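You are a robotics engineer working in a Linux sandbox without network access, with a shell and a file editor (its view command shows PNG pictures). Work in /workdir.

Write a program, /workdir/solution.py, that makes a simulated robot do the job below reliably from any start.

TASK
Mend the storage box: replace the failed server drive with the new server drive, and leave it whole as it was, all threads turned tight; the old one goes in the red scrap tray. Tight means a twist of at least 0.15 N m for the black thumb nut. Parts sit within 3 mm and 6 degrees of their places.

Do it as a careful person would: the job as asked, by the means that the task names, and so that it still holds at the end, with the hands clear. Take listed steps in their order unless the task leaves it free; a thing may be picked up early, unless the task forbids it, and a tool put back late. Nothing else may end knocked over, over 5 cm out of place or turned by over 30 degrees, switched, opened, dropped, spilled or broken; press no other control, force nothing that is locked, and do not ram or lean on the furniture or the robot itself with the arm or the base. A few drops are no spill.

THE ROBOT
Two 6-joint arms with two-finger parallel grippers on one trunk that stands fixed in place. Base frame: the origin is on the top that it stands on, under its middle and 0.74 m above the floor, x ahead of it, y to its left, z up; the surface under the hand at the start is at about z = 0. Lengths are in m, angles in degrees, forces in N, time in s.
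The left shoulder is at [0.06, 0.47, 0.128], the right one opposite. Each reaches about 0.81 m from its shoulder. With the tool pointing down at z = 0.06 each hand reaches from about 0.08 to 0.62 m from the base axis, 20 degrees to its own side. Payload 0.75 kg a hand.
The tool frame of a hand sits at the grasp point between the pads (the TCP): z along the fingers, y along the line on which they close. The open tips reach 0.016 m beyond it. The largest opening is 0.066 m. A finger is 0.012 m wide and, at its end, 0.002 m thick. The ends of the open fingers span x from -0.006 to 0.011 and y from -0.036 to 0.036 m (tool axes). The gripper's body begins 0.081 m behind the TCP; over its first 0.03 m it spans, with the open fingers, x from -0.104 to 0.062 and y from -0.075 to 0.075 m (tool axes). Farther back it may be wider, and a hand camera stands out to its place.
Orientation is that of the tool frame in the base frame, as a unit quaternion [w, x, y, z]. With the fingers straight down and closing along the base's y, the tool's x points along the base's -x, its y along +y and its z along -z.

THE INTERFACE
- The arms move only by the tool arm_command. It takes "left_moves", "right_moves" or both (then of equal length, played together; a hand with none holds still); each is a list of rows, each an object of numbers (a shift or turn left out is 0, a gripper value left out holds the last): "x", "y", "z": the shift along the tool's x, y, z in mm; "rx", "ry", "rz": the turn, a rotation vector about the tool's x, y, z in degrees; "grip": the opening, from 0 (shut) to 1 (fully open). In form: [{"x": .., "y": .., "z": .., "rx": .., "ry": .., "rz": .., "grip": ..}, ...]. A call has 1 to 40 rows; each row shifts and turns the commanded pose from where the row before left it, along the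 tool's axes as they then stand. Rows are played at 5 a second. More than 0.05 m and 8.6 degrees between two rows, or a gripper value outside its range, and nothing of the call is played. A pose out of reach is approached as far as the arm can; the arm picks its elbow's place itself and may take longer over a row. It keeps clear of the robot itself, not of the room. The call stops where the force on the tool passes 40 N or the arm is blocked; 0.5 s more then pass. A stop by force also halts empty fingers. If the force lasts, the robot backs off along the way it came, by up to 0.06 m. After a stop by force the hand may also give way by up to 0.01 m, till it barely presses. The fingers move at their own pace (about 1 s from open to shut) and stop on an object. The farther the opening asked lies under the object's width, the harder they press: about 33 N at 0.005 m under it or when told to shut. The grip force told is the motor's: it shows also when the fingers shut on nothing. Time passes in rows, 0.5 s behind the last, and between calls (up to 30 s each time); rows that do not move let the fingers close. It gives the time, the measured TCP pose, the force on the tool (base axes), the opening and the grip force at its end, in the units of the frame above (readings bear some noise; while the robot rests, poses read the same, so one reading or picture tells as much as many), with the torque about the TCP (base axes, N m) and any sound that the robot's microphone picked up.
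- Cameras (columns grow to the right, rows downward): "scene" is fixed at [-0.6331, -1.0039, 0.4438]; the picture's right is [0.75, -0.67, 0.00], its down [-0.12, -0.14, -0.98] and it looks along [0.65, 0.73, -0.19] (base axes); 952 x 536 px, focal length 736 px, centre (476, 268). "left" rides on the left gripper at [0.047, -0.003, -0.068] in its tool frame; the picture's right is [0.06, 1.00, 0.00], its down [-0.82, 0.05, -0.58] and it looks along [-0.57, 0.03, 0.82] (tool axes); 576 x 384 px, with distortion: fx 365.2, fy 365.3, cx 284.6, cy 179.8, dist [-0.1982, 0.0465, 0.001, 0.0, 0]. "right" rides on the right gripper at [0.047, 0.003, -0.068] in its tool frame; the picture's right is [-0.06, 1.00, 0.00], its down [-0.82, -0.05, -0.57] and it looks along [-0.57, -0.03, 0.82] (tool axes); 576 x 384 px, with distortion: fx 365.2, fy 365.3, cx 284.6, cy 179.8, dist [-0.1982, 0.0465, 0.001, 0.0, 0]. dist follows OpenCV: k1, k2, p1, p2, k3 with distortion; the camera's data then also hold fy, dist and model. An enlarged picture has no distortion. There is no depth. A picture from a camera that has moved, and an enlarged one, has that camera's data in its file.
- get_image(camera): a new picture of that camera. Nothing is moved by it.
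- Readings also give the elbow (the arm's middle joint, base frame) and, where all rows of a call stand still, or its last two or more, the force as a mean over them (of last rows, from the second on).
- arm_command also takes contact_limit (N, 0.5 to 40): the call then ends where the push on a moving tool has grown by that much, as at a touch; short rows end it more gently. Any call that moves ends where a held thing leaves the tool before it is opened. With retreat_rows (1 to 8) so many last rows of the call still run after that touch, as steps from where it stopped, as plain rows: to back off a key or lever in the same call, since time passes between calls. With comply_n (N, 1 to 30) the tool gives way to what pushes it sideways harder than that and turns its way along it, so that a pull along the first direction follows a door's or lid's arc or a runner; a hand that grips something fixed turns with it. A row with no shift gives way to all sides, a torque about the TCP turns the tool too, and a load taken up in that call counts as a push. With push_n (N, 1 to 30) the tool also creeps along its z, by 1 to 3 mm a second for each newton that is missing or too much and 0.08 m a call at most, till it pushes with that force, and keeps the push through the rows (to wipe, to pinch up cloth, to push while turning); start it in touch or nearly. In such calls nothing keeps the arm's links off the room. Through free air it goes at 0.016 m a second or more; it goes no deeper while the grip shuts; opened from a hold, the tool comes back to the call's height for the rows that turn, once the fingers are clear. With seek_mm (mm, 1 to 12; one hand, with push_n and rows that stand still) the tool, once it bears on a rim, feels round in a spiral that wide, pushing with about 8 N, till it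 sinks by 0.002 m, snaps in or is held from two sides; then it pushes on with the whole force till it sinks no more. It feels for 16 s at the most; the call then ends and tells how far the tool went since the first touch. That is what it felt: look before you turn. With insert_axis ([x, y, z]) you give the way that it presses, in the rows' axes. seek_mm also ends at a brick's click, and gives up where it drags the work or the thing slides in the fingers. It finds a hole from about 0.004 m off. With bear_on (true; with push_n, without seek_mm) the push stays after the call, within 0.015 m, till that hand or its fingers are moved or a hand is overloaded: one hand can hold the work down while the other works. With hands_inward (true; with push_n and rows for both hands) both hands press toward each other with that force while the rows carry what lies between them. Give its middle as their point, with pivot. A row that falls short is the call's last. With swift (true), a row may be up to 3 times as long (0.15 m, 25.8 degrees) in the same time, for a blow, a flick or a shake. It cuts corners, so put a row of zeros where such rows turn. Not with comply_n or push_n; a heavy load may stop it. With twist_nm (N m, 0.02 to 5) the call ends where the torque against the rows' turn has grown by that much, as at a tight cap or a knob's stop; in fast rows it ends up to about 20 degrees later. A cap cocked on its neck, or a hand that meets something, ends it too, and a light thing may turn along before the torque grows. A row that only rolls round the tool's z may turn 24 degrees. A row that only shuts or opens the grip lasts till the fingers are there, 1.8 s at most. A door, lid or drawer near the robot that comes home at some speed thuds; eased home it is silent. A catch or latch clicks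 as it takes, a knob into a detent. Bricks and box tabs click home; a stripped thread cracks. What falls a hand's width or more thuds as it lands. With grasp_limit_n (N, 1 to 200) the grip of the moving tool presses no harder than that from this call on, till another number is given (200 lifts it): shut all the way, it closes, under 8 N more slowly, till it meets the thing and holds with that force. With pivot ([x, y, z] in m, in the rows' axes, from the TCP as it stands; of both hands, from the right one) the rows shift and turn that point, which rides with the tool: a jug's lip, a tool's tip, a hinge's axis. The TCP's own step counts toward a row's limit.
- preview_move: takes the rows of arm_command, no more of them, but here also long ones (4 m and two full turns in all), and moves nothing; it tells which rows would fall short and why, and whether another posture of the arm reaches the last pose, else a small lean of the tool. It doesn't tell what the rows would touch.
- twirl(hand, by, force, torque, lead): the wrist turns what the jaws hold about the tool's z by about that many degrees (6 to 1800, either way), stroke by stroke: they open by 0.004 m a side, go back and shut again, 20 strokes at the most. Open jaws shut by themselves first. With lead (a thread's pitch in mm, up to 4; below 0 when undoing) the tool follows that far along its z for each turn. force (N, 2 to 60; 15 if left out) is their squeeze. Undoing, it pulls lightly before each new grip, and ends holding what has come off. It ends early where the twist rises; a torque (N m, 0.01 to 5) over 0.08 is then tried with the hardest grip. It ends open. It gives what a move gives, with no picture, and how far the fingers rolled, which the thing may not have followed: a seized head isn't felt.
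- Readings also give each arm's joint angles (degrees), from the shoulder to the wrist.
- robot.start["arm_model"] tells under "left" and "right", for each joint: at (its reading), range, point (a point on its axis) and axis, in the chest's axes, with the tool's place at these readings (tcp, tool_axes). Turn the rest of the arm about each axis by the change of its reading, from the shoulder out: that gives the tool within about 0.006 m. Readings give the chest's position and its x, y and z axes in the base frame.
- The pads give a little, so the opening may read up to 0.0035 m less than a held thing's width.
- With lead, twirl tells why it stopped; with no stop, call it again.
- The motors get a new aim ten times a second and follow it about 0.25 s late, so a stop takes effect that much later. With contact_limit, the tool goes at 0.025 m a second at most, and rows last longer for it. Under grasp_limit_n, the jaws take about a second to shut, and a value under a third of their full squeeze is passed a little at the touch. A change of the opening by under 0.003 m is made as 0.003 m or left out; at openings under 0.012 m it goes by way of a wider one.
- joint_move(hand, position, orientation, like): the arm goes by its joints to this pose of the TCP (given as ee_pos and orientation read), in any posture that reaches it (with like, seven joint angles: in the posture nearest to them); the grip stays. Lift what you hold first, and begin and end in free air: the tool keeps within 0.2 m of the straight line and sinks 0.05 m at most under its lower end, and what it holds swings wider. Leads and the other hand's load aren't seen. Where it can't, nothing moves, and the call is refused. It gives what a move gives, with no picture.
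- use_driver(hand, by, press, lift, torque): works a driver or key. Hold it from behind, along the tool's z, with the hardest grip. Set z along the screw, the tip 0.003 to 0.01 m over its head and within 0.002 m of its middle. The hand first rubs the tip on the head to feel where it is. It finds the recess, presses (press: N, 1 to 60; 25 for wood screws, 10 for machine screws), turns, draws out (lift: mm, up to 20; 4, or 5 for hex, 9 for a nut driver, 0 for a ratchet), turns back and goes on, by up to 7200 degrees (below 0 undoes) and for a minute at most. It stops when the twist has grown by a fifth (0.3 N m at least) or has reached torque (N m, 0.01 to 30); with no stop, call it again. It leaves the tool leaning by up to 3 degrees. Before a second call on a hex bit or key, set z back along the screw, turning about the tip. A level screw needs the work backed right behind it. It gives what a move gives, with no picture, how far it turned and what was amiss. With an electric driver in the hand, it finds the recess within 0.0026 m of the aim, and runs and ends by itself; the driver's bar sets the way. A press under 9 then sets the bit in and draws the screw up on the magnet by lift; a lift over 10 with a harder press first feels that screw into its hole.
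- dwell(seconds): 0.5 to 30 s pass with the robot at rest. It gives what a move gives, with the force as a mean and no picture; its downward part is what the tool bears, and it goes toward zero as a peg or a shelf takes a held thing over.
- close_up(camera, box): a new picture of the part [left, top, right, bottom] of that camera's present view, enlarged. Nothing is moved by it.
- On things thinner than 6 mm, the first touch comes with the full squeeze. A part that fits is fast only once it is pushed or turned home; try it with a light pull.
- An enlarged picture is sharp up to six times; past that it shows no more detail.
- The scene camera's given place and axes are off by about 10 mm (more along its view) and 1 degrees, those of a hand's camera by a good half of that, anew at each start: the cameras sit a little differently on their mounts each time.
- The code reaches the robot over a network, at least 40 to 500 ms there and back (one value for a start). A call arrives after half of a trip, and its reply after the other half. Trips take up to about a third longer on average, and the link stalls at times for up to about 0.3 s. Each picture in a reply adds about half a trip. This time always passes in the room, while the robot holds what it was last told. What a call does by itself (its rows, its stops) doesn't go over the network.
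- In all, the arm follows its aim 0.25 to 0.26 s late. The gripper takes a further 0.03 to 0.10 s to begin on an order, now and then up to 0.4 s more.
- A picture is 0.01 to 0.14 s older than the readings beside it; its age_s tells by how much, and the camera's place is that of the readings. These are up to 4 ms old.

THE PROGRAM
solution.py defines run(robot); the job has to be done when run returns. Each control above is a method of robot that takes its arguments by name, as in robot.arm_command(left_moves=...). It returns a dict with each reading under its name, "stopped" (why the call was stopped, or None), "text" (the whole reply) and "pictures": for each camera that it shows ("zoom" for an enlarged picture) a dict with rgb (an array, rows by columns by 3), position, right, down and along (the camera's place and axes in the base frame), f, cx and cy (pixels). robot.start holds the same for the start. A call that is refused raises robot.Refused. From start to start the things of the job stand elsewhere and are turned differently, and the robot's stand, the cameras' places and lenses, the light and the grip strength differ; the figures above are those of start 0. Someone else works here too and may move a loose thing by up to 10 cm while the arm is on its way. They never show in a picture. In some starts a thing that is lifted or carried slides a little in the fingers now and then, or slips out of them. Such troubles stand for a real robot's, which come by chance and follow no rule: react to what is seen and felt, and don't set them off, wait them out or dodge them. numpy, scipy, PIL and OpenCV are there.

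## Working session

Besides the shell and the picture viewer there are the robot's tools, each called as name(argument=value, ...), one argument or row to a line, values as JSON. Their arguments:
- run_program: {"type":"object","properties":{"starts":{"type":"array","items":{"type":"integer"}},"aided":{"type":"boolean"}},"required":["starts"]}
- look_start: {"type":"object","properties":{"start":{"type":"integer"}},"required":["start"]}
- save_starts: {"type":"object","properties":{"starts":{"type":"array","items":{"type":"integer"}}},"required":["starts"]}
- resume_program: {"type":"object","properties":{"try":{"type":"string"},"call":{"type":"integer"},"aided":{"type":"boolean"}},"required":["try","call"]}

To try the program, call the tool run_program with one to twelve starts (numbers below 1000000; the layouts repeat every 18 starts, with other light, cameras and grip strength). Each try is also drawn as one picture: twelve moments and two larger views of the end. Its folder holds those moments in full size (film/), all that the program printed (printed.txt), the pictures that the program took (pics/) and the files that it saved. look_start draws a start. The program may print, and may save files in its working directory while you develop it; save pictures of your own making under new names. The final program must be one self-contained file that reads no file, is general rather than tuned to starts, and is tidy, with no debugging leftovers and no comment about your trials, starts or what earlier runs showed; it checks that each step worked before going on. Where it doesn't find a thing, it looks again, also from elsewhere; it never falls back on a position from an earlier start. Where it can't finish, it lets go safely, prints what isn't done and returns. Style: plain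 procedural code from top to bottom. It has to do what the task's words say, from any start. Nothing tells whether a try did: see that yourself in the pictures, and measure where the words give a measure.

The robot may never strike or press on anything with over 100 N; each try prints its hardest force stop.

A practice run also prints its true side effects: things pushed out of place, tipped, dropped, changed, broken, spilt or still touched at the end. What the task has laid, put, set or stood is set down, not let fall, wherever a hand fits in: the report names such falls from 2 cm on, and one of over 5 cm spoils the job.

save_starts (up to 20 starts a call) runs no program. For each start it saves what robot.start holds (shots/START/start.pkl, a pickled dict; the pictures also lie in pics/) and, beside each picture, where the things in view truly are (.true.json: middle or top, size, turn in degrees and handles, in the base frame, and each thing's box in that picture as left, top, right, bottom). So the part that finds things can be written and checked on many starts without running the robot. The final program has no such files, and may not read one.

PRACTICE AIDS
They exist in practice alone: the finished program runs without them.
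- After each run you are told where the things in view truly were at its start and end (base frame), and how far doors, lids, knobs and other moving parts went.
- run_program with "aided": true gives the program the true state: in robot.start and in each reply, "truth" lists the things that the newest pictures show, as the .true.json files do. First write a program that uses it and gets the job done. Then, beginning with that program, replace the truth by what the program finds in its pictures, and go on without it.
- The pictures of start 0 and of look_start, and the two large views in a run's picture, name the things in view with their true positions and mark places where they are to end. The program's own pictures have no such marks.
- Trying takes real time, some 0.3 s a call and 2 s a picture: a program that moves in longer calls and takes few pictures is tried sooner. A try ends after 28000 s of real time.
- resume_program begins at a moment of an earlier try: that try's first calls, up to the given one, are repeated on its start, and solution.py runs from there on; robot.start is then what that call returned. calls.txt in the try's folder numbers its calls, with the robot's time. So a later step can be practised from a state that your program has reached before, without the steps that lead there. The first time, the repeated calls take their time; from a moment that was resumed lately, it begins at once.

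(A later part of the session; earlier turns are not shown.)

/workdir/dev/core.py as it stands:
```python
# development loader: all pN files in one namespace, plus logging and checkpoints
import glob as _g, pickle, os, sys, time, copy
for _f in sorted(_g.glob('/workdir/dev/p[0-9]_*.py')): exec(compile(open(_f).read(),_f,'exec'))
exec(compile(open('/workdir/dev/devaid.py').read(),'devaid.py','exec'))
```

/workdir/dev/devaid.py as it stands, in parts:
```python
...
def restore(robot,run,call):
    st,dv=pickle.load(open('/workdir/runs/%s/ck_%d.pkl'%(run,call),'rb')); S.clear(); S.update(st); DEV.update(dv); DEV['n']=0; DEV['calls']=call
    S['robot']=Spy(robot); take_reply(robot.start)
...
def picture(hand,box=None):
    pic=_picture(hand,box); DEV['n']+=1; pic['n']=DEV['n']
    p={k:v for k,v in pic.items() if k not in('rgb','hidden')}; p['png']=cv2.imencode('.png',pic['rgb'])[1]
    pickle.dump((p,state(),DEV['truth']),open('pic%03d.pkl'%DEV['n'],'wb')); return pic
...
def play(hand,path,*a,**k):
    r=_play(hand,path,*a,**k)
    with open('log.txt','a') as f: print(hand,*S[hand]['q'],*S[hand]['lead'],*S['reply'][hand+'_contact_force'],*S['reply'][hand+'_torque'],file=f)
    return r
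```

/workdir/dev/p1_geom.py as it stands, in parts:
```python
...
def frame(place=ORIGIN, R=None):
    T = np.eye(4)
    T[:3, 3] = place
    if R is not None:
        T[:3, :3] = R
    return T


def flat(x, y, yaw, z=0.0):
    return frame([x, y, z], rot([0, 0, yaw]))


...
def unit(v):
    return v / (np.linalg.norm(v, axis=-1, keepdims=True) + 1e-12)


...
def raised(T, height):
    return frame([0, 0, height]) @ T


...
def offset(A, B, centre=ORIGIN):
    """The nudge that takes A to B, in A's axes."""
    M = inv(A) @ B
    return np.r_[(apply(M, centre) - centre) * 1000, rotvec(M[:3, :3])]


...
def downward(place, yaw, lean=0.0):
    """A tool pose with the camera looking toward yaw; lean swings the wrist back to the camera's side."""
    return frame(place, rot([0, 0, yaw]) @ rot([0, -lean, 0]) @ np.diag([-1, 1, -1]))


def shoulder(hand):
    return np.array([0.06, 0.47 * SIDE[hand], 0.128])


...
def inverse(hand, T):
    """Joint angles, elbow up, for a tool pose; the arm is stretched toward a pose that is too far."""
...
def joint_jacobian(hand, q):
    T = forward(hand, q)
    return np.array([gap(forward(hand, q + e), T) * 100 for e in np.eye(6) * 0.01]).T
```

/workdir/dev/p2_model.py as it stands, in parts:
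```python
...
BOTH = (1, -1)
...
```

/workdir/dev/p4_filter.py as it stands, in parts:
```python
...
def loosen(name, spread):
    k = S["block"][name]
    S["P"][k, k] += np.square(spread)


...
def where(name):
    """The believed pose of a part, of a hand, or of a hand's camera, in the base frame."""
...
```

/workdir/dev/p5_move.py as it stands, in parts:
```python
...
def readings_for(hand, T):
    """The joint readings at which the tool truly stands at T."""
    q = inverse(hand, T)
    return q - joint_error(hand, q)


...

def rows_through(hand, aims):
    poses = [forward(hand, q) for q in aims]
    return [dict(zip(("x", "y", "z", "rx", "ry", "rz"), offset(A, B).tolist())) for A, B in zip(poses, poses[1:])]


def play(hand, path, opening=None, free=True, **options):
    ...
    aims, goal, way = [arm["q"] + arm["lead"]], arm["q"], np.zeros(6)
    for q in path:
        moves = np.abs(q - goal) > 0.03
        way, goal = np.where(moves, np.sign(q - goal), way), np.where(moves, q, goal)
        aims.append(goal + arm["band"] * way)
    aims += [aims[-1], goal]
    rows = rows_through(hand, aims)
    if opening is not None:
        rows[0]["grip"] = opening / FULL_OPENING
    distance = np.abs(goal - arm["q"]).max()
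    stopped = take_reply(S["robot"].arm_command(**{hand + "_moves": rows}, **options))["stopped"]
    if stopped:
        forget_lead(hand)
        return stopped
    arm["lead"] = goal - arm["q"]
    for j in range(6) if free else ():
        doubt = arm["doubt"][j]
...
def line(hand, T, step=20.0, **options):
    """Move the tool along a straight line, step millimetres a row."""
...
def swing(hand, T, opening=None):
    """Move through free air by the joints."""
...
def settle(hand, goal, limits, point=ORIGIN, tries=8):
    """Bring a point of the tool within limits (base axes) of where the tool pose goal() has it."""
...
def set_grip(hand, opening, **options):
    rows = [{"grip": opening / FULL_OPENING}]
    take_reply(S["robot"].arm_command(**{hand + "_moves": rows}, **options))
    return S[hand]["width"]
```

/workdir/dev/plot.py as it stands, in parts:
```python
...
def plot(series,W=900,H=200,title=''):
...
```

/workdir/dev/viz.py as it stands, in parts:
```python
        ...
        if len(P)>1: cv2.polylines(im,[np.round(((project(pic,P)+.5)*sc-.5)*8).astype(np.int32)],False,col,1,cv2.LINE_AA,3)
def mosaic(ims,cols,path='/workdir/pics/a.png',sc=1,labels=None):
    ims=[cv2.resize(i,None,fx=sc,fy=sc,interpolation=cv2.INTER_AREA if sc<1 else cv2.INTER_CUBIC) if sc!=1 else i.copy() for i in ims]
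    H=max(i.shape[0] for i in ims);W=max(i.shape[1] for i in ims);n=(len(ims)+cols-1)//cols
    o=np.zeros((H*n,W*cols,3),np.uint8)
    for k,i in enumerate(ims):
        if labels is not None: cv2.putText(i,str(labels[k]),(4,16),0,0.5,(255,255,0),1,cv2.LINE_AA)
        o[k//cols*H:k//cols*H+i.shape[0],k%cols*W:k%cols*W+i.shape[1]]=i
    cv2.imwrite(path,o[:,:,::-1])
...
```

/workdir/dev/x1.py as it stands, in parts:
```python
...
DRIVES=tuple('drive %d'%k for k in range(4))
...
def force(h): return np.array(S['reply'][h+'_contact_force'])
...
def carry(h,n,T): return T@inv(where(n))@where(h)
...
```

```bash
cd /workdir; cat runs/020_start0/printed.txt | cut -c1-230 | grep -v "  T " | grep -v "^None"; grep "clamp" runs/020_start0/printed.txt
```

```text
take bar 24.380194957784823 25.967039738446772
   pic 1 left bar score 1.00 n 146 [-0.55  0.21  0.08  0.02  0.12  0.06] 
   pic 2 left bar score 1.00 n 211 [ 0.21  0.17 -0.71 -0.05 -0.17  0.17] 
width 0.023 [ 0.63  0.28 -0.08  0.29 -0.02  0.42]
   pic 3 left bar score 1.00 n 173 [-0.18 -0.12 -0.24 -0.04 -0.01 -0.05] 
 lift 0.010 [-0.3  -0.78  1.47 -0.1  -0.28 -0.3 ] [ 2.9 -0.7 -0.9] 0.023
 lift 0.020 [-0.19  1.1   0.28 -0.05  0.12 -0.18] [ 1.8  1.  -0.8] 0.023
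   pic 4 left bar score 1.00 n 172 [ 0.18 -0.01 -0.09 -0.1  -0.07 -0.02] 
   pic 5 left bar score 0.99 n 174 [-0.23  0.07 -1.13  0.01  0.09  0.2 ] 
   pic 5 left chassis score 0.89 n 170 [-0.01  0.05 -0.44 -0.18  0.03  0.06] 
CHECKPOINT bar hover call 292 time 633.3
--- 0 0 0
0.7735067567508913
hover [-0.24 -0.26  3.93  0.04 -0.03 -0.05] [ 0.2 -0.2 -1.2] [-0.07, -0.01, 0.0] 0.023
-1 [ 2.07 -0.66  0.46 -0.01 -0.23 -0.06] [ 1.3 -4.  -0.7] [0.06, 0.03, 0.02] 0.023
-4 [ 2.36 -0.6   0.3  -0.01 -0.74 -0.09] [ 0.7 -2.1  1.3] [-0.19, -0.02, 0.01] 0.023
-7 [ 2.61 -0.02  0.5  -0.02 -1.08 -0.04] [-0.7  3.4  1.2] [-0.35, -0.04, -0.04] 0.023
   pic 6 left bar score 0.99 n 171 [ 0.31  0.1  -1.6   0.01  1.21  0.2 ] 
   pic 6 left chassis score 0.90 n 179 [ 0.2  -0.21  0.   -0.14 -0.03  0.02] 
seen [2.44 0.12 0.11 0.11 0.24 0.05] [-0.7  3.4  1.2] [-0.35, -0.04, -0.04] 0.023
--- 0 0 0
0.7200232475285395
hover [0.32 0.15 3.44 0.03 0.24 0.03] [-0.2 -1.7  0.1] [0.07, -0.02, 0.01] 0.023
-1 [ 0.69  0.06  0.36  0.   -0.02  0.02] [ 1.5 -5.9  3. ] [0.36, 0.13, 0.04] 0.023
-4 [ 0.83  0.07  0.01 -0.01 -0.75  0.04] [-1.1  1.9 -0.8] [-0.25, -0.03, 0.02] 0.023
-7 [-0.08 -0.01 -0.78 -0.01 -0.65  0.03] [-1.1  2.6  0.1] [-0.1, 0.01, -0.03] 0.023
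   pic 7 left bar score 0.99 n 172 [ 0.12  0.05 -0.93  0.02  0.73  0.12] 
   pic 7 left chassis score 0.91 n 171 [-0.06 -0.27  0.03 -0.13  0.02  0.02] 
seen [-0.1   0.17 -1.02  0.09  0.12  0.08] [-1.1  2.6  0.1] [-0.1, 0.01, -0.03] 0.023
--- 0 0 0
0.7677592138067291
hover [-0.06 -0.45  3.64 -0.13  0.25 -0.04] [-1.1  4.1 -3.3] [-0.04, -0.01, 0.01] 0.023
-1 [ 0.79  0.01  0.32 -0.05 -0.37  0.1 ] [ 0.5 -1.5 -0.8] [-0.06, 0.05, 0.03] 0.023
-4 [ 1.41  0.17 -0.07 -0.05 -0.55  0.05] [ 1.4 -3.   3.9] [0.14, 0.0, 0.03] 0.023
-7 [ 1.99  0.35 -0.23 -0.04 -0.93  0.06] [-0.6 -1.1  5.9] [0.26, 0.03, 0.06] 0.023
   pic 8 left bar score 0.98 n 172 [ 0.19  0.06 -0.92  0.02  0.96  0.12] 
   pic 8 left chassis score 0.89 n 173 [-0.18  0.11 -0.06 -0.04  0.01  0.01] 
seen [ 2.09  0.27 -0.28 -0.01  0.02  0.13] [-0.6 -1.1  5.9] [0.26, 0.03, 0.06] 0.023
--- 1.5 0 0
0.47046851068268225
hover [ 1.61 -0.06  3.13 -0.23  0.06 -0.04] [ 0.2 -0.5 -1.3] [-0.03, -0.03, 0.02] 0.023
-1 [ 1.64  0.6   0.16 -0.1  -0.1   0.05] [-0.1  0.1 -1.1] [0.01, 0.03, 0.0] 0.023
-4 [ 2.99  0.64 -0.31  0.08 -0.45  0.04] [-0.3  0.4  0.1] [-0.32, -0.02, 0.02] 0.023
-7 [ 3.91  0.74 -0.34  0.07 -1.01  0.04] [-0.4  1.9  3. ] [-0.08, -0.06, -0.03] 0.023
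   pic 9 left bar score 0.98 n 172 [ 0.16  0.02 -0.78 -0.02  0.97  0.06] 
   pic 9 left chassis score 0.88 n 156 [ 0.15  0.05  0.02 -0.04 -0.04  0.01] 
seen [ 3.77  0.69 -0.4   0.07 -0.01  0.08] [-0.4  1.9  3. ] [-0.08, -0.06, -0.03] 0.023
--- 0 1.5 0
0.9266144429501745
hover [ 0.28  1.3   3.69 -0.45  0.1  -0.24] [ 0.5  1.4 -2.7] [-0.08, -0.02, -0.03] 0.023
-1 [ 0.66  1.77 -0.24  0.   -0.2   0.05] [-0.4  3.3 -1. ] [-0.14, -0.02, 0.01] 0.023
-4 [ 1.3   1.63 -0.23 -0.04 -0.61  0.08] [ 0.5 -0.8  1.2] [-0.04, 0.03, 0.0] 0.023
-7 [ 1.93  1.6  -0.38 -0.04 -1.    0.01] [-0.1  1.   0.4] [-0.3, -0.13, 0.03] 0.023
   pic 10 left bar score 0.98 n 170 [ 0.19  0.01 -0.79 -0.01  1.03  0.04] 
   pic 10 left chassis score 0.88 n 159 [-0.21  0.11 -0.06 -0.04  0.01  0.  ] 
seen [ 2.04  1.5  -0.32 -0.04  0.    0.02] [-0.1  1.   0.4] [-0.3, -0.13, 0.03] 0.023
--- 0 0 1
0.8528556642897831
hover [-0.39  0.21  2.05  0.48  0.31  1.2 ] [ 1.5 -1.4 -1.3] [0.08, 0.03, -0.02] 0.023
-1 [ 0.08 -1.07  0.06  0.09 -0.19  1.14] [ 1.3 -4.6  4. ] [0.41, 0.08, 0.02] 0.023
-4 [-0.6  -2.05 -2.25 -0.21 -0.13  0.88] [-0.8  3.5 -2.2] [-0.06, -0.05, 0.02] 0.023
-7 [-0.31 -1.49 -5.35 -0.19 -0.04  1.19] [-1.5  4.  -1.6] [0.03, 0.06, 0.05] 0.023
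   pic 11 left bar score 0.98 n 173 [ 0.72  0.08 -2.76  0.02  3.6   0.11] 
   pic 11 left chassis score 0.94 n 179 [-0.81 -0.13 -0.29 -0.02  0.09  0.04] 
seen [ 0.18 -1.37 -5.07 -0.14  3.4   1.24] [-1.5  4.  -1.6] [0.03, 0.06, 0.05] 0.023
--- -1.5 0 0
0.3957457734732328
hover [-1.5  -0.15  2.9   0.08 -0.17  0.11] [-0.6 -2.1 -0.3] [0.1, 0.05, 0.03] 0.023
-1 [-0.74  0.49 -0.83 -0.08 -0.15 -0.02] [ 0.6 -0.9 -0.9] [-0.05, -0.04, 0.03] 0.023
-4 [-0.44 -0.04 -3.63 -0.18 -0.14 -0.03] [ 0.6 -0.8 -0.8] [0.05, 0.01, 0.01] 0.023
-7 [-1.11  0.27 -5.81 -0.01 -0.17 -0.12] [1.8 0.  0.1] [0.05, 0.01, -0.01] 0.023
   pic 12 left bar score 0.99 n 176 [-0.25 -0.02  0.04 -0.02 -0.04 -0.  ] 
   pic 12 left chassis score 0.92 n 196 [-0.95  0.02 -0.08 -0.03  0.09  0.  ] 
seen [-0.61  0.25 -5.64 -0.01 -0.32 -0.13] [1.8 0.  0.1] [0.05, 0.01, -0.01] 0.023
--- 0 -1.5 0
0.981530705343755
hover [-0.26 -1.34  3.56 -0.55 -0.19 -0.06] [ 0.3  1.2 -1.7] [-0.09, 0.0, -0.02] 0.023
-1 [-1.05 -0.78 -0.86  0.06  0.23  0.19] [ 0.1  3.8 -3.1] [-0.06, -0.05, -0.02] 0.023
-4 [ 0.34 -0.62 -3.55  0.14  0.13 -0.07] [-0.3  0.1 -1.1] [-0.1, 0.04, -0.03] 0.023
-7 [ 0.88 -0.52 -5.21  0.2  -0.19 -0.04] [ 0.3  0.8 -0.3] [0.07, 0.09, -0.05] 0.023
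   pic 13 left bar score 0.99 n 177 [-0.25 -0.03  0.02 -0.   -0.   -0.02] 
   pic 13 left chassis score 0.91 n 181 [ 0.26  0.14  0.21  0.03 -0.07  0.04] 
seen [ 0.54 -0.64 -5.38  0.19 -0.13 -0.07] [ 0.3  0.8 -0.3] [0.07, 0.09, -0.05] 0.023
--- 0 0 -1
0.9511923167344616
hover [-0.03 -0.62  2.59 -0.32  0.22 -0.9 ] [-0.2  1.  -1.6] [-0.05, 0.04, 0.01] 0.023
-1 [ 0.48 -0.14 -0.86 -0.08 -0.08 -0.9 ] [ 0.3 -5.   0.3] [0.05, 0.01, 0.03] 0.023
-4 [ 0.8  -0.08 -1.33 -0.07 -0.37 -0.75] [ 0.1 -2.3  5.9] [0.49, 0.12, -0.02] 0.023
-7 [ 0.1   0.04 -5.58 -0.12 -0.06 -0.7 ] [0.8 1.2 0.2] [0.06, 0.03, -0.04] 0.023
   pic 14 left bar score 1.00 n 176 [-0.26  0.07  0.21  0.01 -0.24  0.1 ] 
   pic 14 left chassis score 0.91 n 190 [-0.47 -0.05 -0.1  -0.07  0.06  0.02] 
seen [ 0.29  0.09 -5.43 -0.09 -0.37 -0.65] [0.8 1.2 0.2] [0.06, 0.03, -0.04] 0.023
--- 2.5 0 0
0.9339168571386725
hover [ 2.95  0.42  2.52  0.14 -0.02 -0.11] [ 0.6 -3.4  0. ] [0.13, 0.03, 0.02] 0.023
-1 [ 3.5  -0.53 -0.28 -0.12  0.01  0.26] [ 1.7 -4.  -0.5] [-0.1, -0.02, -0.02] 0.023
-4 [ 3.23 -0.53  0.15 -0.08 -0.36  0.06] [ 0.6 -3.   2.9] [0.35, 0.09, -0.07] 0.023
-7 [ 3.53 -0.62 -0.31 -0.14 -0.66  0.05] [ 1.3 -4.5  3.8] [0.18, 0.1, -0.01] 0.023
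   pic 15 left bar score 0.99 n 177 [ 0.01  0.   -0.45 -0.01  0.64  0.02] 
   pic 15 left chassis score 0.89 n 148 [ 0.28 -0.18  0.18 -0.08 -0.02 -0.01] 
seen [ 3.26 -0.48 -0.46 -0.11  0.03  0.06] [ 1.3 -4.5  3.8] [0.18, 0.1, -0.01] 0.023
--- 0 2.5 0
0.8990083442197982
hover [-0.27  2.04  3.06 -0.08  0.36 -0.03] [-0.1 -1.8 -0.5] [0.06, 0.07, 0.01] 0.023
-1 [-0.04  2.65 -0.39  0.07 -0.   -0.05] [-0.1 -3.2  1.9] [0.19, 0.09, -0.06] 0.023
-4 [ 0.44  2.05 -0.46 -0.18 -0.29 -0.04] [-0.3 -0.1 -1. ] [-0.02, -0.05, 0.02] 0.023
-7 [ 1.51  2.   -0.6  -0.2  -0.72  0.02] [ 0.9 -1.8  3.6] [0.17, 0.08, -0.01] 0.023
   pic 16 left bar score 0.98 n 171 [ 0.06 -0.05 -0.5  -0.02  0.72 -0.06] 
   pic 16 left chassis score 0.88 n 150 [ 0.17  0.23 -0.07 -0.02  0.01  0.07] 
seen [ 1.34  1.8  -0.56 -0.22  0.01 -0.06] [ 0.9 -1.8  3.6] [0.17, 0.08, -0.01] 0.023
--- 0 0 0
1.8214686209454545
hover [ 0.71  0.72  3.67 -0.25 -0.5   0.06] [ 0.2 -0.8 -0.9] [-0.05, -0.02, -0.01] 0.023
-1 [ 0.74 -0.83 -0.46  0.01 -0.06  0.19] [ 0.1  0.1 -0.6] [0.05, 0.04, -0.01] 0.023
-4 [-0.77 -0.66 -1.66 -0.01 -0.06  0.1 ] [ 0.1  2.4 -1.3] [0.03, -0.03, -0.02] 0.023
-7 [ 0.41 -0.57 -6.67  0.07  0.08 -0.08] [ 0.5 -0.1 -2.3] [-0.06, -0.02, -0.02] 0.023
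   pic 17 left bar score 0.99 n 173 [-0.12 -0.05 -0.25 -0.01  0.36 -0.07] 
   pic 17 left chassis score 0.91 n 184 [ 0.22  0.1   0.18  0.02 -0.06  0.04] 
seen [ 0.13 -0.66 -6.82  0.05  0.5  -0.14] [ 0.5 -0.1 -2.3] [-0.06, -0.02, -0.02] 0.023
   T {'name': 'orange clamp bar', 'centre': [0.153, 0.016, 0.166], 'size': [0.2, 0.024, 0.014], 'yaw': -76.0, 'tilt': 0, 'foot_top_z': [0.159, 0.173]}
```

```bash
cd /workdir
cat > solution.py <<'E'
import sys; sys.path.insert(0,'/workdir/dev')
from x1 import *
def run(robot):
    restore(robot,'020_start0',292)
    h='right'; rng=np.random.default_rng(0)
    set_grip(h,0)
    for T in (downward([0.17,-0.37,0.016],30,0),downward([0.17,-0.37,0.016],110,30)):
        swing(h,raised(T,0.15)); line(h,raised(T,0.005)); line(h,raised(T,-0.008),free=False); q=S[h]['q'].copy()
        for k in range(16):
            d=rng.uniform(4,22)/1000
            goal=readings_for(h,raised(T,-d))+rng.normal(size=6)*[.3,.3,.3,.6,.6,0]
            play(h,[goal],free=False); print(force(h))
        line(h,raised(T,0.03),free=False)
E
```

```text
(no output)
```

resume_program(
  try="020_start0",
  call=292,
)

```text
start 0: the program crashed; ended at 660 s after 21 calls; force stops 0; side effects: wj nas bar is still touched; picture: runs/021_start0/film.png
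truly, at the start (base frame, m): storage box chassis middle [0.154, 0.017, 0.079], turned -76.0 degrees; storage box hood middle [0.154, 0.017, 0.125], turned -76.0 degrees; new server drive middle [0.158, -0.245, 0.054], turned -90.0 degrees; black thumb nut middle [0.132, 0.105, 0.158], turned -76.0 degrees; black thumb nut middle [0.176, -0.07, 0.158], turned -76.0 degrees; red scrap tray middle [0.193, 0.245, 0.018], turned -90.0 degrees; leaflet middle [0.457, -0.28, 0.133], turned -93.0 degrees
truly, at the end (base frame, m): storage box chassis middle [0.154, 0.018, 0.079], turned -76.0 degrees; orange clamp bar middle [0.153, 0.018, 0.166], turned -76.0 degrees; fan bridge middle [0.295, -0.099, 0.009], turned -90.0 degrees; storage box hood middle [0.405, 0.169, 0.056], turned -50.0 degrees; server drive middle [0.141, 0.07, 0.066], turned -76.0 degrees; server drive middle [0.15, 0.035, 0.066], turned -76.0 degrees; new server drive middle [0.158, -0.245, 0.054], turned -90.0 degrees; server drive middle [0.167, -0.034, 0.066], turned -76.0 degrees; black thumb nut middle [0.357, 0.418, 0.008], turned 29.0 degrees; failed server drive middle [0.159, 0.0, 0.066], turned -76.0 degrees; scrap tray top [0.193, 0.245, 0.004], turned -90.0 degrees; red scrap tray middle [0.193, 0.245, 0.018], turned -90.0 degrees; leaflet middle [0.457, -0.28, 0.133], turned -93.0 degrees
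[0.7 0.3 2.6]
[ 0.5 -0.8 -0.6]
[0.6 0.7 0.4]
[ 0.1 -1.  -3.2]
[ 0.9 -0.7  2.5]
[ 0.9  0.9 -3.7]
[-0.9 -0.2  0.5]
[ 0.5 -0.3  2. ]
[ 0.3 -2.2 -3.4]
[-0.1  0.   0.8]
[ 1.8  0.2 -2.2]
[ 0.5 -0.9 -3.5]
[2.2 0.7 1.8]
[0.3 0.1 1.4]
[0.4 0.4 2.1]
[0.5 0.8 1.3]
Traceback (most recent call last):
  File "solution.py", line 13, in run
    line(h,raised(T,0.03),free=False)
    ~~~~^^^^^^^^^^^^^^^^^^^^^^^^^^^^^
  File "/workdir/dev/p5_move.py", line 104, in line
    return play(hand, [readings_for(hand, between(A, T, s)) for s in shares], **options)
  File "devaid.py", line 61, in play
  File "/workdir/dev/p5_move.py", line 73, in play
    stopped = take_reply(S["robot"].arm_command(**{hand + "_moves": rows}, **options))["stopped"]
                         ~~~~~~~~~~~~~~~~~~~~~~^^^^^^^^^^^^^^^^^^^^^^^^^^^^^^^^^^^^^^
  File "devaid.py", line 8, in g
Refused: row 1 steps farther than a row can; nothing moved
```

```bash
cd /workdir/dev; cat > t_k.py <<'E'
from core import *
import matplotlib; matplotlib.use('Agg'); import matplotlib.pyplot as plt
fig,ax=plt.subplots(2,3,figsize=(15,9))
for run,c in (('021_start0','b'),('020_start0','r')):
    L=[];Tq=[]
    for l in open('/workdir/runs/%s/log.txt'%run):
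        w=l.split(); h=w[0]; v=np.array(w[1:],float); q,lead,W=v[:6],v[6:12],v[12:]
        J=joint_jacobian(h,q); J[:3]*=180/np.pi/1000; L.append(lead); Tq.append(-J.T@W)
    L=np.array(L);Tq=np.array(Tq)
    for j in range(6):
        ax.flat[j].plot(L[:,j],Tq[:,j],c+'.'); k=np.polyfit(L[:,j],Tq[:,j],1); print(run,j,k,np.std(Tq[:,j]-np.polyval(k,L[:,j])))
plt.savefig('/workdir/pics/a.png')
E
python t_k.py 2>&1 | tail -15
```

```text
Traceback (most recent call last):
  File "/workdir/dev/t_k.py", line 2, in <module>
    import matplotlib; matplotlib.use('Agg'); import matplotlib.pyplot as plt
    ^^^^^^^^^^^^^^^^^
ModuleNotFoundError: No module named 'matplotlib'
```

```bash
cd /workdir/dev; cat plot.py; python - <<'E'
from core import *
for T in (downward([0.17,-0.37,0.016],30,0),downward([0.0,-0.17,0.016],100,0),downward([0.0,-0.17,0.016],170,25)): print(inverse('right',T))
E
tail -2 ../runs/021_start0/log.txt
cd ..; sed -i 's/downward(\[0.17,-0.37,0.016\],30,0),downward(\[0.17,-0.37,0.016\],110,30)/downward([0.0,-0.17,0.016],100,0),downward([0.0,-0.17,0.016],20,25)/' solution.py
```

```text
import numpy as np, cv2
def plot(series,W=900,H=200,title=''):
    im=np.full((H,W,3),255,np.uint8); lo=min(np.min(s) for s in series); hi=max(np.max(s) for s in series)
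    cols=[(0,0,255),(255,0,0),(0,150,0),(200,120,0)]
    y0=int(H-10-(0-lo)/(hi-lo)*(H-20)); cv2.line(im,(0,y0),(W,y0),(200,200,200))
    for s,c in zip(series,cols):
        p=np.c_[np.linspace(5,W-5,len(s)),H-10-(np.array(s)-lo)/(hi-lo)*(H-20)].astype(np.int32)
        cv2.polylines(im,[p],False,c,1,cv2.LINE_AA)
        for a in p: cv2.circle(im,tuple(map(int,a)),2,c,-1)
    cv2.putText(im,f'{title} {lo:.2f}..{hi:.2f}',(4,14),0,0.5,(0,0,0)); return im
[ 42.27 -23.44 158.22   0.    45.22  12.27]
[101.31   5.27 127.94   0.    46.79   1.31]
[  85.36    5.21  133.16   36.31   45.28 -111.43]
right 42.82806446811569 -29.224629589788744 155.47693589342697 -0.6284799757947381 56.740697164632515 8.430737151962905 -1.0858297809775763 9.293979377388812 4.549449883008833 0.7458213326442327 -15.149239658602092 -0.2304765208197317 0.4 0.4 2.1 -0.05 0.04 -0.01
right 42.838545178956736 -29.21573591563159 155.49232516353152 -0.6171835133504359 56.72945920903182 8.43222962511669 -0.8897748558611767 11.564742098893277 4.262660959072036 1.0649233843148882 -17.77868138923222 -0.231968993973517 0.5 0.8 1.3 -0.07 0.03 0.02
```

resume_program(
  try="020_start0",
  call=292,
)

```text
start 0: the program ran to its end; ended at 700 s after 41 calls; force stops 23, the hardest at 68 N; side effects: wj nas bar is still touched; picture: runs/022_start0/film.png
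truly, at the start (base frame, m): storage box chassis middle [0.154, 0.017, 0.079], turned -76.0 degrees; storage box hood middle [0.154, 0.017, 0.125], turned -76.0 degrees; new server drive middle [0.158, -0.245, 0.054], turned -90.0 degrees; black thumb nut middle [0.132, 0.105, 0.158], turned -76.0 degrees; black thumb nut middle [0.176, -0.07, 0.158], turned -76.0 degrees; red scrap tray middle [0.193, 0.245, 0.018], turned -90.0 degrees; leaflet middle [0.457, -0.28, 0.133], turned -93.0 degrees
truly, at the end (base frame, m): storage box chassis middle [0.154, 0.018, 0.079], turned -76.0 degrees; orange clamp bar middle [0.152, 0.018, 0.163], turned -76.0 degrees; fan bridge middle [0.295, -0.099, 0.009], turned -90.0 degrees; storage box hood middle [0.405, 0.169, 0.056], turned -50.0 degrees; server drive middle [0.141, 0.07, 0.066], turned -76.0 degrees; server drive middle [0.15, 0.035, 0.066], turned -76.0 degrees; new server drive middle [0.158, -0.245, 0.054], turned -90.0 degrees; server drive middle [0.167, -0.034, 0.066], turned -76.0 degrees; black thumb nut middle [0.264, -0.359, 0.008], turned -4.0 degrees; failed server drive middle [0.159, 0.0, 0.066], turned -76.0 degrees; red scrap tray middle [0.193, 0.245, 0.018], turned -90.0 degrees; leaflet middle [0.457, -0.28, 0.133], turned -93.0 degrees
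r the stop); the commanded pose is now the measured one
[-3.2 -0.7  4.6]
   [319 arm_command] stops so far: 15, the hardest at 68 N
[ 0.  -6.6 18. ]
   [320 arm_command] stops so far: 15, the hardest at 68 N
[ 1.3 -4.9 28.6]
   [321 arm_command] stops so far: 16, the hardest at 68 N | stopped in row 2 (right hand): the force on the tool passed its limit at 48 N (the readings are from after the stop); the commanded pose is now the measured one
[-1.1 -3.3  4.2]
   [322 arm_command] stops so far: 17, the hardest at 68 N | stopped in row 3 (right hand): the force on the tool passed its limit at 47 N (the readings are from after the stop); the commanded pose is now the measured one
[-1.3 -1.4  4.8]
   [323 arm_command] stops so far: 18, the hardest at 68 N | stopped in row 3 (right hand): the force on the tool passed its limit at 59 N (the readings are from after the stop); the commanded pose is now the measured one
[ 0.  -3.2  5.4]
   [324 arm_command] stops so far: 19, the hardest at 68 N | stopped in row 3 (right hand): the force on the tool passed its limit at 48 N (the readings are from after the stop); the commanded pose is now the measured one
[-1.8 -2.6  6.1]
   [325 arm_command] stops so far: 19, the hardest at 68 N
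[ 0.1 -7.5 25.9]
   [326 arm_command] stops so far: 20, the hardest at 68 N | stopped in row 2 (right hand): the force on the tool passed its limit at 48 N (the readings are from after the stop); the commanded pose is now the measured one
[-1.5 -3.1  6.1]
   [327 arm_command] stops so far: 21, the hardest at 68 N | stopped in row 3 (right hand): the force on the tool passed its limit at 49 N (the readings are from after the stop); the commanded pose is now the measured one
[-1.7 -2.7  6.9]
   [328 arm_command] stops so far: 21, the hardest at 68 N
[ 1.7 -8.2 25. ]
   [329 arm_command] stops so far: 22, the hardest at 68 N | stopped in row 2 (right hand): the force on the tool passed its limit at 49 N (the readings are from after the stop); the commanded pose is now the measured one
[-1.7  0.4  2.3]
   [330 arm_command] stops so far: 23, the hardest at 68 N | stopped in row 3 (right hand): the force on the tool passed its limit at 42 N (the readings are from after the stop); the commanded pose is now the measured one
[-2.6 -2.3  5.8]
   [331 arm_command] stops so far: 23, the hardest at 68 N
[ 0.  -3.  21.3]
   [332 arm_command] stops so far: 23, the hardest at 68 N
[-1.7 -2.2 23.8]
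   [333 arm_command] stops so far: 23, the hardest at 68 N
```

```bash
cd /workdir/dev; cat > t_k.py <<'E'
from core import *
ims=[np.full((300,400,3),255,np.uint8) for j in range(6)]
D={}
for run in ('022_start0','020_start0'):
    L=[];Tq=[]
    for l in open('/workdir/runs/%s/log.txt'%run):
        w=l.split(); h=w[0]; v=np.array(w[1:],float); q,lead,W=v[:6],v[6:12],v[12:]
        if not lead.any(): continue
        J=joint_jacobian(h,q); J[:3]*=180/np.pi/1000; L.append(lead); Tq.append(-J.T@W)
    D[run]=L,Tq=np.array(L),np.array(Tq)
    for j in range(6):
        k=np.polyfit(L[:,j],Tq[:,j],1); print(run,j,len(L),k,np.std(Tq[:,j]-np.polyval(k,L[:,j])))
for j in range(6):
    a=max(np.abs(D[r][0][:,j]).max() for r in D); b=max(np.abs(D[r][1][:,j]).max() for r in D)
    cv2.line(ims[j],(200,0),(200,300),(200,200,200)); cv2.line(ims[j],(0,150),(400,150),(200,200,200)); cv2.putText(ims[j],'%d: %.2f deg %.2f Nm'%(j,a,b),(4,14),0,.5,(0,0,0))
    for r,c in zip(D,((255,0,0),(0,0,255))):
        for x,y in zip(D[r][0][:,j],D[r][1][:,j]): cv2.circle(ims[j],(int(200+190*x/a),int(150-140*y/b)),2,c,-1)
cv2.imwrite('/workdir/pics/a.png',np.vstack([np.hstack(ims[:3]),np.hstack(ims[3:])]))
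E
python t_k.py 2>&1 | tail -15
```

```text
022_start0 0 17 [ 0.59 -0.12] 0.26668132675342765
022_start0 1 17 [3.92 0.1 ] 0.7003075487891143
022_start0 2 17 [3.21 0.12] 0.6031018101467353
022_start0 3 17 [ 0.87 -0.02] 0.20981850704784927
022_start0 4 17 [ 1.88 -0.12] 0.4131103276441917
022_start0 5 17 [0.31 0.03] 0.054249094525859444
020_start0 0 115 [0.01 0.01] 0.26293989770034254
020_start0 1 115 [ 2.1  -0.36] 0.5577139501381667
020_start0 2 115 [ 1.95 -0.24] 0.885577624693049
020_start0 3 115 [ 0.07 -0.01] 0.11589971414830708
020_start0 4 115 [0.58 0.07] 0.44916954920203905
020_start0 5 115 [-0.02 -0.01] 0.0336429242609957
```

View /workdir/pics/a.png

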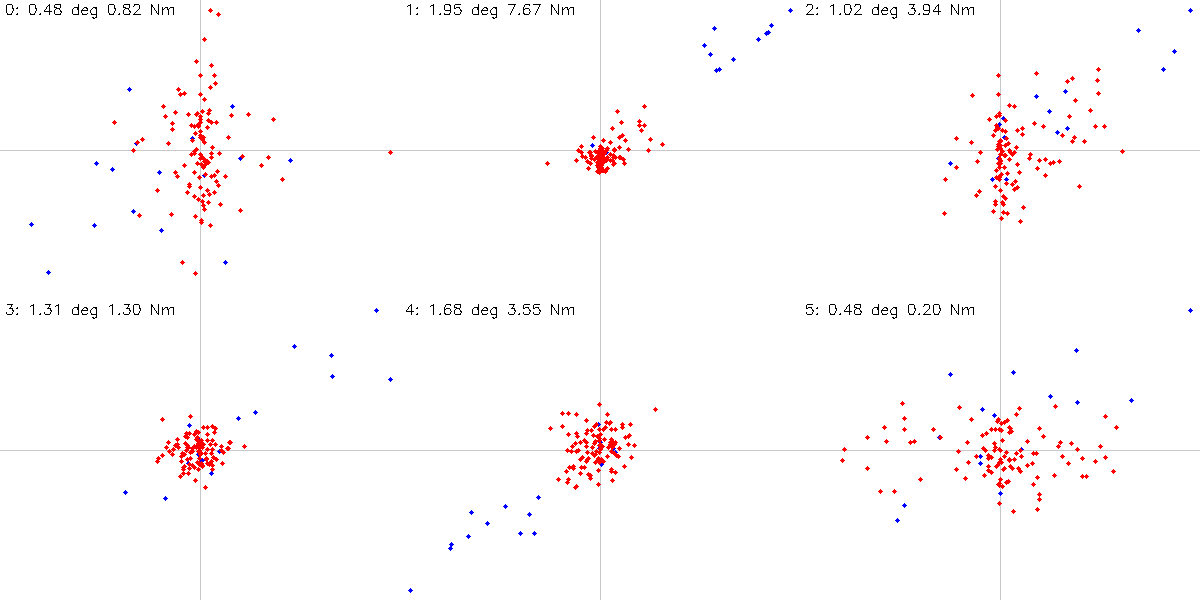

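```bash
cd /workdir
python - <<'E'
p='/workdir/dev/p5_move.py'; s=open(p).read()
s=s.replace('''def rows_through(''','''def leaning_on(hand, force):
    """The lead of the joints that makes the tool push with a force."""
    return joint_jacobian(hand, S[hand]["q"])[:3].T @ force * (0.18 / np.pi) / STIFFNESS


def rows_through(''')
open(p,'w').write(s)
p='/workdir/dev/p2_model.py'; s=open(p).read()
s=s.replace('FULL_OPENING','STIFFNESS = np.array([0.75, 4.4, 3.6, 0.9, 1.9, 0.31])\nFULL_OPENING')
open(p,'w').write(s)
E
cat > solution.py <<'E'
import sys; sys.path.insert(0,'/workdir/dev')
from x1 import *
def run(robot):
    restore(robot,'020_start0',292)
    h='left'; n='bar'
    P=lambda z,dx=0,dy=0,a=0:carry(h,n,where('chassis')@flat(dx/1000,dy/1000,a,0.155+z/1000))
    def rep(t): print(t,offset(where('chassis')@frame([0,0,0.155]),where(n)),force(h),S['reply'][h+'_torque'],S[h]['width'])
    for F,A in ((2,2.5),(3.5,3.5)):
      for dx,dy,a in ((0,0,0),(1,0,0),(0,1,0),(-1.5,-1,0),(0,0,.5),(1,-1,-.4),(-1.5,1.5,0),(0,0,0)):
        print('---',F,A,dx,dy,a)
        line(h,P(4,dx,dy,a),5); settle(h,lambda:P(3,dx,dy,a),[.8,.8,1.5,.5,.5,.3],tries=6); rep('hover')
        T=P(0,dx,dy,a); out=unit((T[:3,3]-shoulder(h))*[1,1,0]); side=np.cross([0,0,1],out); lean=leaning_on(h,[0,0,-F])
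        path=[readings_for(h,T),readings_for(h,T)+lean]
        for k in range(1,33):
            t=k/32; u=A*min(1,k/8)*np.sin(k*np.pi/2); v=A*np.interp(t,[0,.25,.75,1],[0,1,-1,0])
            path.append(readings_for(h,frame((u*out+v*side)/1000)@T)+lean)
        play(h,path,free=False); rep('felt')
        p=picture(h); loosen(n,[.2,.1,.2,.1,1.5,.1]); see(p,n); see(p,'chassis',DRIVES); rep('seen')
        line(h,P(4,dx,dy,a),5,free=False)
E
```

```text
(no output)
```

resume_program(
  try="020_start0",
  call=292,
)

```text
start 0: the program ran to its end; ended at 851 s after 83 calls; force stops 0; side effects: wj nas bar is still touched; picture: runs/023_start0/film.png
truly, at the start (base frame, m): storage box chassis middle [0.154, 0.017, 0.079], turned -76.0 degrees; storage box hood middle [0.154, 0.017, 0.125], turned -76.0 degrees; new server drive middle [0.158, -0.245, 0.054], turned -90.0 degrees; black thumb nut middle [0.132, 0.105, 0.158], turned -76.0 degrees; black thumb nut middle [0.176, -0.07, 0.158], turned -76.0 degrees; red scrap tray middle [0.193, 0.245, 0.018], turned -90.0 degrees; leaflet middle [0.457, -0.28, 0.133], turned -93.0 degrees
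truly, at the end (base frame, m): storage box chassis middle [0.154, 0.018, 0.079], turned -76.0 degrees; orange clamp bar middle [0.154, 0.016, 0.167], turned -76.0 degrees; fan bridge middle [0.295, -0.099, 0.009], turned -90.0 degrees; storage box hood middle [0.405, 0.169, 0.056], turned -50.0 degrees; server drive middle [0.141, 0.07, 0.066], turned -76.0 degrees; server drive middle [0.15, 0.035, 0.066], turned -76.0 degrees; new server drive middle [0.158, -0.245, 0.054], turned -90.0 degrees; server drive middle [0.167, -0.034, 0.066], turned -76.0 degrees; black thumb nut middle [0.264, -0.359, 0.008], turned -4.0 degrees; failed server drive middle [0.159, 0.0, 0.066], turned -76.0 degrees; red scrap tray middle [0.193, 0.245, 0.018], turned -90.0 degrees; leaflet middle [0.457, -0.28, 0.133], turned -93.0 degrees
 [-2.31 -0.44 -4.88 -0.2   0.71 -0.29] [-1.   1.2 -3.2] [-0.06, 0.03, 0.05] 0.023
   pic 11 left bar score 1.00 n 173 [ 0.04  0.02  0.04 -0.   -0.01  0.02] 
   pic 11 left chassis score 0.89 n 172 [ 0.03 -0.03 -0.   -0.02  0.02 -0.02] 
seen [-2.3  -0.41 -4.86 -0.19  0.69 -0.26] [-1.   1.2 -3.2] [-0.06, 0.03, 0.05] 0.023
--- 3.5 3.5 -1.5 -1 0
hover [-2.26 -1.62  3.87 -0.03 -0.01 -0.05] [ 1.1 -1.6  0.2] [0.03, 0.02, 0.04] 0.023
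felt [-2.6  -0.47 -3.44 -0.03  0.46 -0.25] [ 0.3 -0.4 -2.2] [-0.08, 0.05, -0.01] 0.023
   pic 12 left bar score 1.00 n 173 [ 0.04 -0.01 -0.01  0.01  0.02 -0.01] 
   pic 12 left chassis score 0.89 n 166 [-0.27 -0.01 -0.05 -0.02  0.07  0.01] 
seen [-2.39 -0.46 -3.38 -0.02  0.42 -0.26] [ 0.3 -0.4 -2.2] [-0.08, 0.05, -0.01] 0.023
--- 3.5 3.5 0 0 0.5
hover [-0.17  0.45  2.27  0.15  0.41  0.79] [-1.3  2.8 -3. ] [-0.1, 0.03, -0.04] 0.023
felt [-2.27 -0.16 -4.07 -0.04  0.74  0.33] [-0.3 -0.3 -2.5] [-0.09, -0.01, -0.07] 0.023
   pic 13 left bar score 0.98 n 170 [ 0.04  0.    0.27 -0.02 -0.3   0.  ] 
   pic 13 left chassis score 0.92 n 174 [ 0.08 -0.03 -0.1  -0.01  0.04  0.  ] 
seen [-2.25 -0.14 -3.99 -0.04  0.43  0.33] [-0.3 -0.3 -2.5] [-0.09, -0.01, -0.07] 0.023
--- 3.5 3.5 1 -1 -0.4
hover [ 0.71 -1.15  3.93 -0.16 -0.18 -0.43] [-0.2 -1.3 -0.3] [0.03, 0.02, 0.0] 0.023
felt [-2.6  -0.67 -5.64  0.12  0.86 -0.11] [-0.3  2.  -3.1] [-0.07, 0.03, -0.03] 0.023
   pic 14 left bar score 0.99 n 171 [-0.1   0.02  0.5  -0.   -0.62  0.03] 
   pic 14 left chassis score 0.89 n 176 [-0.27  0.06 -0.21 -0.01  0.08  0.01] 
seen [-2.38 -0.72 -5.45  0.11  0.17 -0.1 ] [-0.3  2.  -3.1] [-0.07, 0.03, -0.03] 0.023
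--- 3.5 3.5 -1.5 1.5 0
hover [-1.75  2.1   2.28  0.15  0.01  0.04] [ 0.6 -1.  -0.4] [-0.05, 0.01, -0.06] 0.023
felt [-2.37  0.76 -3.84 -0.09  0.41 -0.25] [-1.6  0.5 -3.1] [-0.09, -0.08, -0.04] 0.023
   pic 15 left bar score 0.99 n 171 [-0.1   0.03  0.5  -0.   -0.57  0.04] 
   pic 15 left chassis score 0.92 n 169 [ 0.1   0.16  0.06  0.01  0.01 -0.02] 
seen [-2.42  0.64 -3.85 -0.11 -0.15 -0.22] [-1.6  0.5 -3.1] [-0.09, -0.08, -0.04] 0.023
--- 3.5 3.5 0 0 0
hover [-0.71 -0.35  4.08  0.06  0.08  0.12] [ 0.8 -1.8 -0.3] [0.08, 0.08, 0.0] 0.023
felt [-1.71 -0.87 -2.95  0.09  0.75 -0.2 ] [-2.   4.7 -2.7] [-0.03, 0.02, 0.01] 0.023
   pic 16 left bar score 0.99 n 171 [ 0.09  0.02  0.03 -0.01 -0.01  0.03] 
   pic 16 left chassis score 0.89 n 169 [-0.06 -0.21 -0.47 -0.03  0.07  0.03] 
seen [-1.59 -0.7  -2.61  0.11  0.69 -0.19] [-2.   4.7 -2.7] [-0.03, 0.02, 0.01] 0.023
```

```bash
cd /workdir; cat runs/023_start0/printed.txt | cut -c1-200 | grep -v "  T " | grep -v "left bar"
```

```text
--- 2 2.5 0 0 0
hover [ 0.14 -0.13  3.43  0.12  0.05 -0.07] [ 0.9 -2.1 -0.7] [0.01, 0.03, 0.01] 0.023
felt [-0.63  0.79 -1.41 -0.01  0.48 -0.06] [-0.3 -3.4  0. ] [0.13, 0.07, -0.03] 0.023
   pic 1 left chassis score 0.90 n 166 [ 0.07  0.02  0.   -0.11  0.02  0.02] 
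seen [-0.79  0.74 -2.32  0.09  1.42  0.04] [-0.3 -3.4  0. ] [0.13, 0.07, -0.03] 0.023
--- 2 2.5 1 0 0
hover [ 1.16  0.65  2.91  0.14 -0.13  0.03] [-0.6 -0.7 -0.4] [0.1, 0.07, 0.0] 0.023
felt [-0.1   0.6  -2.71  0.14  0.35 -0.03] [-0.2  3.9 -1.4] [-0.06, 0.02, -0.03] 0.023
   pic 2 left chassis score 0.91 n 173 [ 0.2  -0.09 -0.13 -0.13  0.02  0.01] 
seen [-0.28  0.66 -3.2   0.23  0.89  0.04] [-0.2  3.9 -1.4] [-0.06, 0.02, -0.03] 0.023
--- 2 2.5 0 1 0
hover [ 0.7   1.15  2.63 -0.12 -0.24  0.11] [ 0.8 -1.9 -0.3] [0.04, 0.01, -0.04] 0.023
felt [-1.39 -0.28 -2.2   0.06  0.41  0.01] [-0.4  0.6 -0.3] [0.08, 0.06, -0.01] 0.023
   pic 3 left chassis score 0.91 n 170 [-0.22 -0.1  -0.09 -0.08  0.05  0.02] 
seen [-1.25 -0.22 -2.43  0.11  0.61  0.04] [-0.4  0.6 -0.3] [0.08, 0.06, -0.01] 0.023
--- 2 2.5 -1.5 -1 0
hover [-1.16 -1.3   2.24 -0.14  0.07  0.02] [-0.8 -1.7 -0.8] [-0.06, -0.07, 0.02] 0.023
felt [-3.54 -0.93  0.54  0.07  0.01  0.1 ] [ 0.1  4.4 -2.3] [-0.18, -0.04, -0.09] 0.023
   pic 4 left chassis score 0.91 n 169 [ 0.08 -0.02  0.1  -0.06  0.02 -0.03] 
seen [-3.66 -0.93  0.28  0.1   0.29  0.11] [ 0.1  4.4 -2.3] [-0.18, -0.04, -0.09] 0.023
--- 2 2.5 0 0 0.5
hover [ 0.19 -0.23  3.95  0.04  0.01  0.54] [ 0.5 -1.2 -1. ] [-0.05, -0.08, -0.02] 0.023
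felt [-1.61 -0.26 -4.08  0.08  0.58  0.27] [ 0.9  0.8 -1.7] [-0.1, 0.0, -0.06] 0.023
   pic 5 left chassis score 0.91 n 169 [-0.    0.01 -0.06 -0.05  0.04 -0.01] 
seen [-1.61 -0.28 -4.12  0.1   0.58  0.21] [ 0.9  0.8 -1.7] [-0.1, 0.0, -0.06] 0.023
--- 2 2.5 1 -1 -0.4
hover [ 1.42 -1.02  4.19  0.17 -0.41 -0.5 ] [ 0.4 -3.2  0.6] [0.1, 0.05, -0.01] 0.023
felt [-2.27  0.14 -3.86  0.12  0.69 -0.32] [-1.1  4.7 -2.4] [-0.04, -0.05, -0.05] 0.023
   pic 6 left chassis score 0.92 n 171 [-0.32 -0.06 -0.11 -0.05  0.07 -0.02] 
seen [-2.07  0.19 -3.76  0.14 -0.74 -0.31] [-1.1  4.7 -2.4] [-0.04, -0.05, -0.05] 0.023
--- 2 2.5 -1.5 1.5 0
hover [-2.33  0.97  1.77 -0.1  -0.09 -0.06] [-0.3  0.7 -2.1] [-0.07, -0.07, 0.04] 0.023
felt [-2.14 -0.78 -2.96  0.    0.37 -0.23] [-0.8  0.8 -2.4] [-0.08, 0.04, 0.03] 0.023
   pic 7 left chassis score 0.91 n 171 [ 0.1  -0.12  0.06 -0.04  0.01 -0.01] 
seen [-2.22 -0.68 -3.02  0.04  0.37 -0.21] [-0.8  0.8 -2.4] [-0.08, 0.04, 0.03] 0.023
--- 2 2.5 0 0 0
hover [ 0.19  0.1   3.16  0.17 -0.22  0.07] [ 0.6 -1.2  0.6] [0.05, 0.02, -0.01] 0.023
felt [-1.65 -0.62 -3.78 -0.06  0.49 -0.11] [-1.3  2.9 -2.3] [-0.06, 0.02, 0.0] 0.023
   pic 8 left chassis score 0.91 n 174 [ 0.09  0.15  0.11 -0.03 -0.01  0.01] 
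seen [-1.71 -0.75 -3.88 -0.05  0.48 -0.11] [-1.3  2.9 -2.3] [-0.06, 0.02, 0.0] 0.023
--- 3.5 3.5 0 0 0
hover [0.55 0.27 3.67 0.32 0.01 0.02] [ 1.   0.  -1.5] [-0.07, 0.04, -0.04] 0.023
felt [-2.35 -0.84 -5.53  0.06  0.72 -0.16] [-1.2  2.5 -3.4] [-0.09, 0.01, -0.02] 0.023
   pic 9 left chassis score 0.91 n 171 [-0.   -0.05  0.11 -0.01  0.    0.  ] 
seen [-2.35 -0.8  -5.6   0.08  0.18 -0.14] [-1.2  2.5 -3.4] [-0.09, 0.01, -0.02] 0.023
--- 3.5 3.5 1 0 0
hover [ 0.73 -0.56  3.06 -0.08  0.12 -0.09] [ 0.1 -0.7 -1.3] [0.0, 0.03, -0.01] 0.023
felt [-0.92 -0.78 -3.68  0.02  0.6  -0.08] [-0.6  4.4 -3.1] [-0.08, 0.03, -0.03] 0.023
   pic 10 left chassis score 0.89 n 170 [ 0.13  0.03  0.03 -0.02  0.03 -0.01] 
seen [-0.99 -0.79 -3.68  0.02  0.14 -0.08] [-0.6  4.4 -3.1] [-0.08, 0.03, -0.03] 0.023
--- 3.5 3.5 0 1 0
hover [ 0.18  0.7   4.07  0.32 -0.04  0.21] [ 0.1 -1.2 -1.3] [-0.07, 0.02, -0.03] 0.023
felt [-2.31 -0.44 -4.88 -0.2   0.71 -0.29] [-1.   1.2 -3.2] [-0.06, 0.03, 0.05] 0.023
   pic 11 left chassis score 0.89 n 172 [ 0.03 -0.03 -0.   -0.02  0.02 -0.02] 
seen [-2.3  -0.41 -4.86 -0.19  0.69 -0.26] [-1.   1.2 -3.2] [-0.06, 0.03, 0.05] 0.023
--- 3.5 3.5 -1.5 -1 0
hover [-2.26 -1.62  3.87 -0.03 -0.01 -0.05] [ 1.1 -1.6  0.2] [0.03, 0.02, 0.04] 0.023
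felt [-2.6  -0.47 -3.44 -0.03  0.46 -0.25] [ 0.3 -0.4 -2.2] [-0.08, 0.05, -0.01] 0.023
   pic 12 left chassis score 0.89 n 166 [-0.27 -0.01 -0.05 -0.02  0.07  0.01] 
seen [-2.39 -0.46 -3.38 -0.02  0.42 -0.26] [ 0.3 -0.4 -2.2] [-0.08, 0.05, -0.01] 0.023
--- 3.5 3.5 0 0 0.5
hover [-0.17  0.45  2.27  0.15  0.41  0.79] [-1.3  2.8 -3. ] [-0.1, 0.03, -0.04] 0.023
felt [-2.27 -0.16 -4.07 -0.04  0.74  0.33] [-0.3 -0.3 -2.5] [-0.09, -0.01, -0.07] 0.023
   pic 13 left chassis score 0.92 n 174 [ 0.08 -0.03 -0.1  -0.01  0.04  0.  ] 
seen [-2.25 -0.14 -3.99 -0.04  0.43  0.33] [-0.3 -0.3 -2.5] [-0.09, -0.01, -0.07] 0.023
--- 3.5 3.5 1 -1 -0.4
hover [ 0.71 -1.15  3.93 -0.16 -0.18 -0.43] [-0.2 -1.3 -0.3] [0.03, 0.02, 0.0] 0.023
felt [-2.6  -0.67 -5.64  0.12  0.86 -0.11] [-0.3  2.  -3.1] [-0.07, 0.03, -0.03] 0.023
   pic 14 left chassis score 0.89 n 176 [-0.27  0.06 -0.21 -0.01  0.08  0.01] 
seen [-2.38 -0.72 -5.45  0.11  0.17 -0.1 ] [-0.3  2.  -3.1] [-0.07, 0.03, -0.03] 0.023
--- 3.5 3.5 -1.5 1.5 0
hover [-1.75  2.1   2.28  0.15  0.01  0.04] [ 0.6 -1.  -0.4] [-0.05, 0.01, -0.06] 0.023
felt [-2.37  0.76 -3.84 -0.09  0.41 -0.25] [-1.6  0.5 -3.1] [-0.09, -0.08, -0.04] 0.023
   pic 15 left chassis score 0.92 n 169 [ 0.1   0.16  0.06  0.01  0.01 -0.02] 
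seen [-2.42  0.64 -3.85 -0.11 -0.15 -0.22] [-1.6  0.5 -3.1] [-0.09, -0.08, -0.04] 0.023
--- 3.5 3.5 0 0 0
hover [-0.71 -0.35  4.08  0.06  0.08  0.12] [ 0.8 -1.8 -0.3] [0.08, 0.08, 0.0] 0.023
felt [-1.71 -0.87 -2.95  0.09  0.75 -0.2 ] [-2.   4.7 -2.7] [-0.03, 0.02, 0.01] 0.023
   pic 16 left chassis score 0.89 n 169 [-0.06 -0.21 -0.47 -0.03  0.07  0.03] 
seen [-1.59 -0.7  -2.61  0.11  0.69 -0.19] [-2.   4.7 -2.7] [-0.03, 0.02, 0.01] 0.023
```

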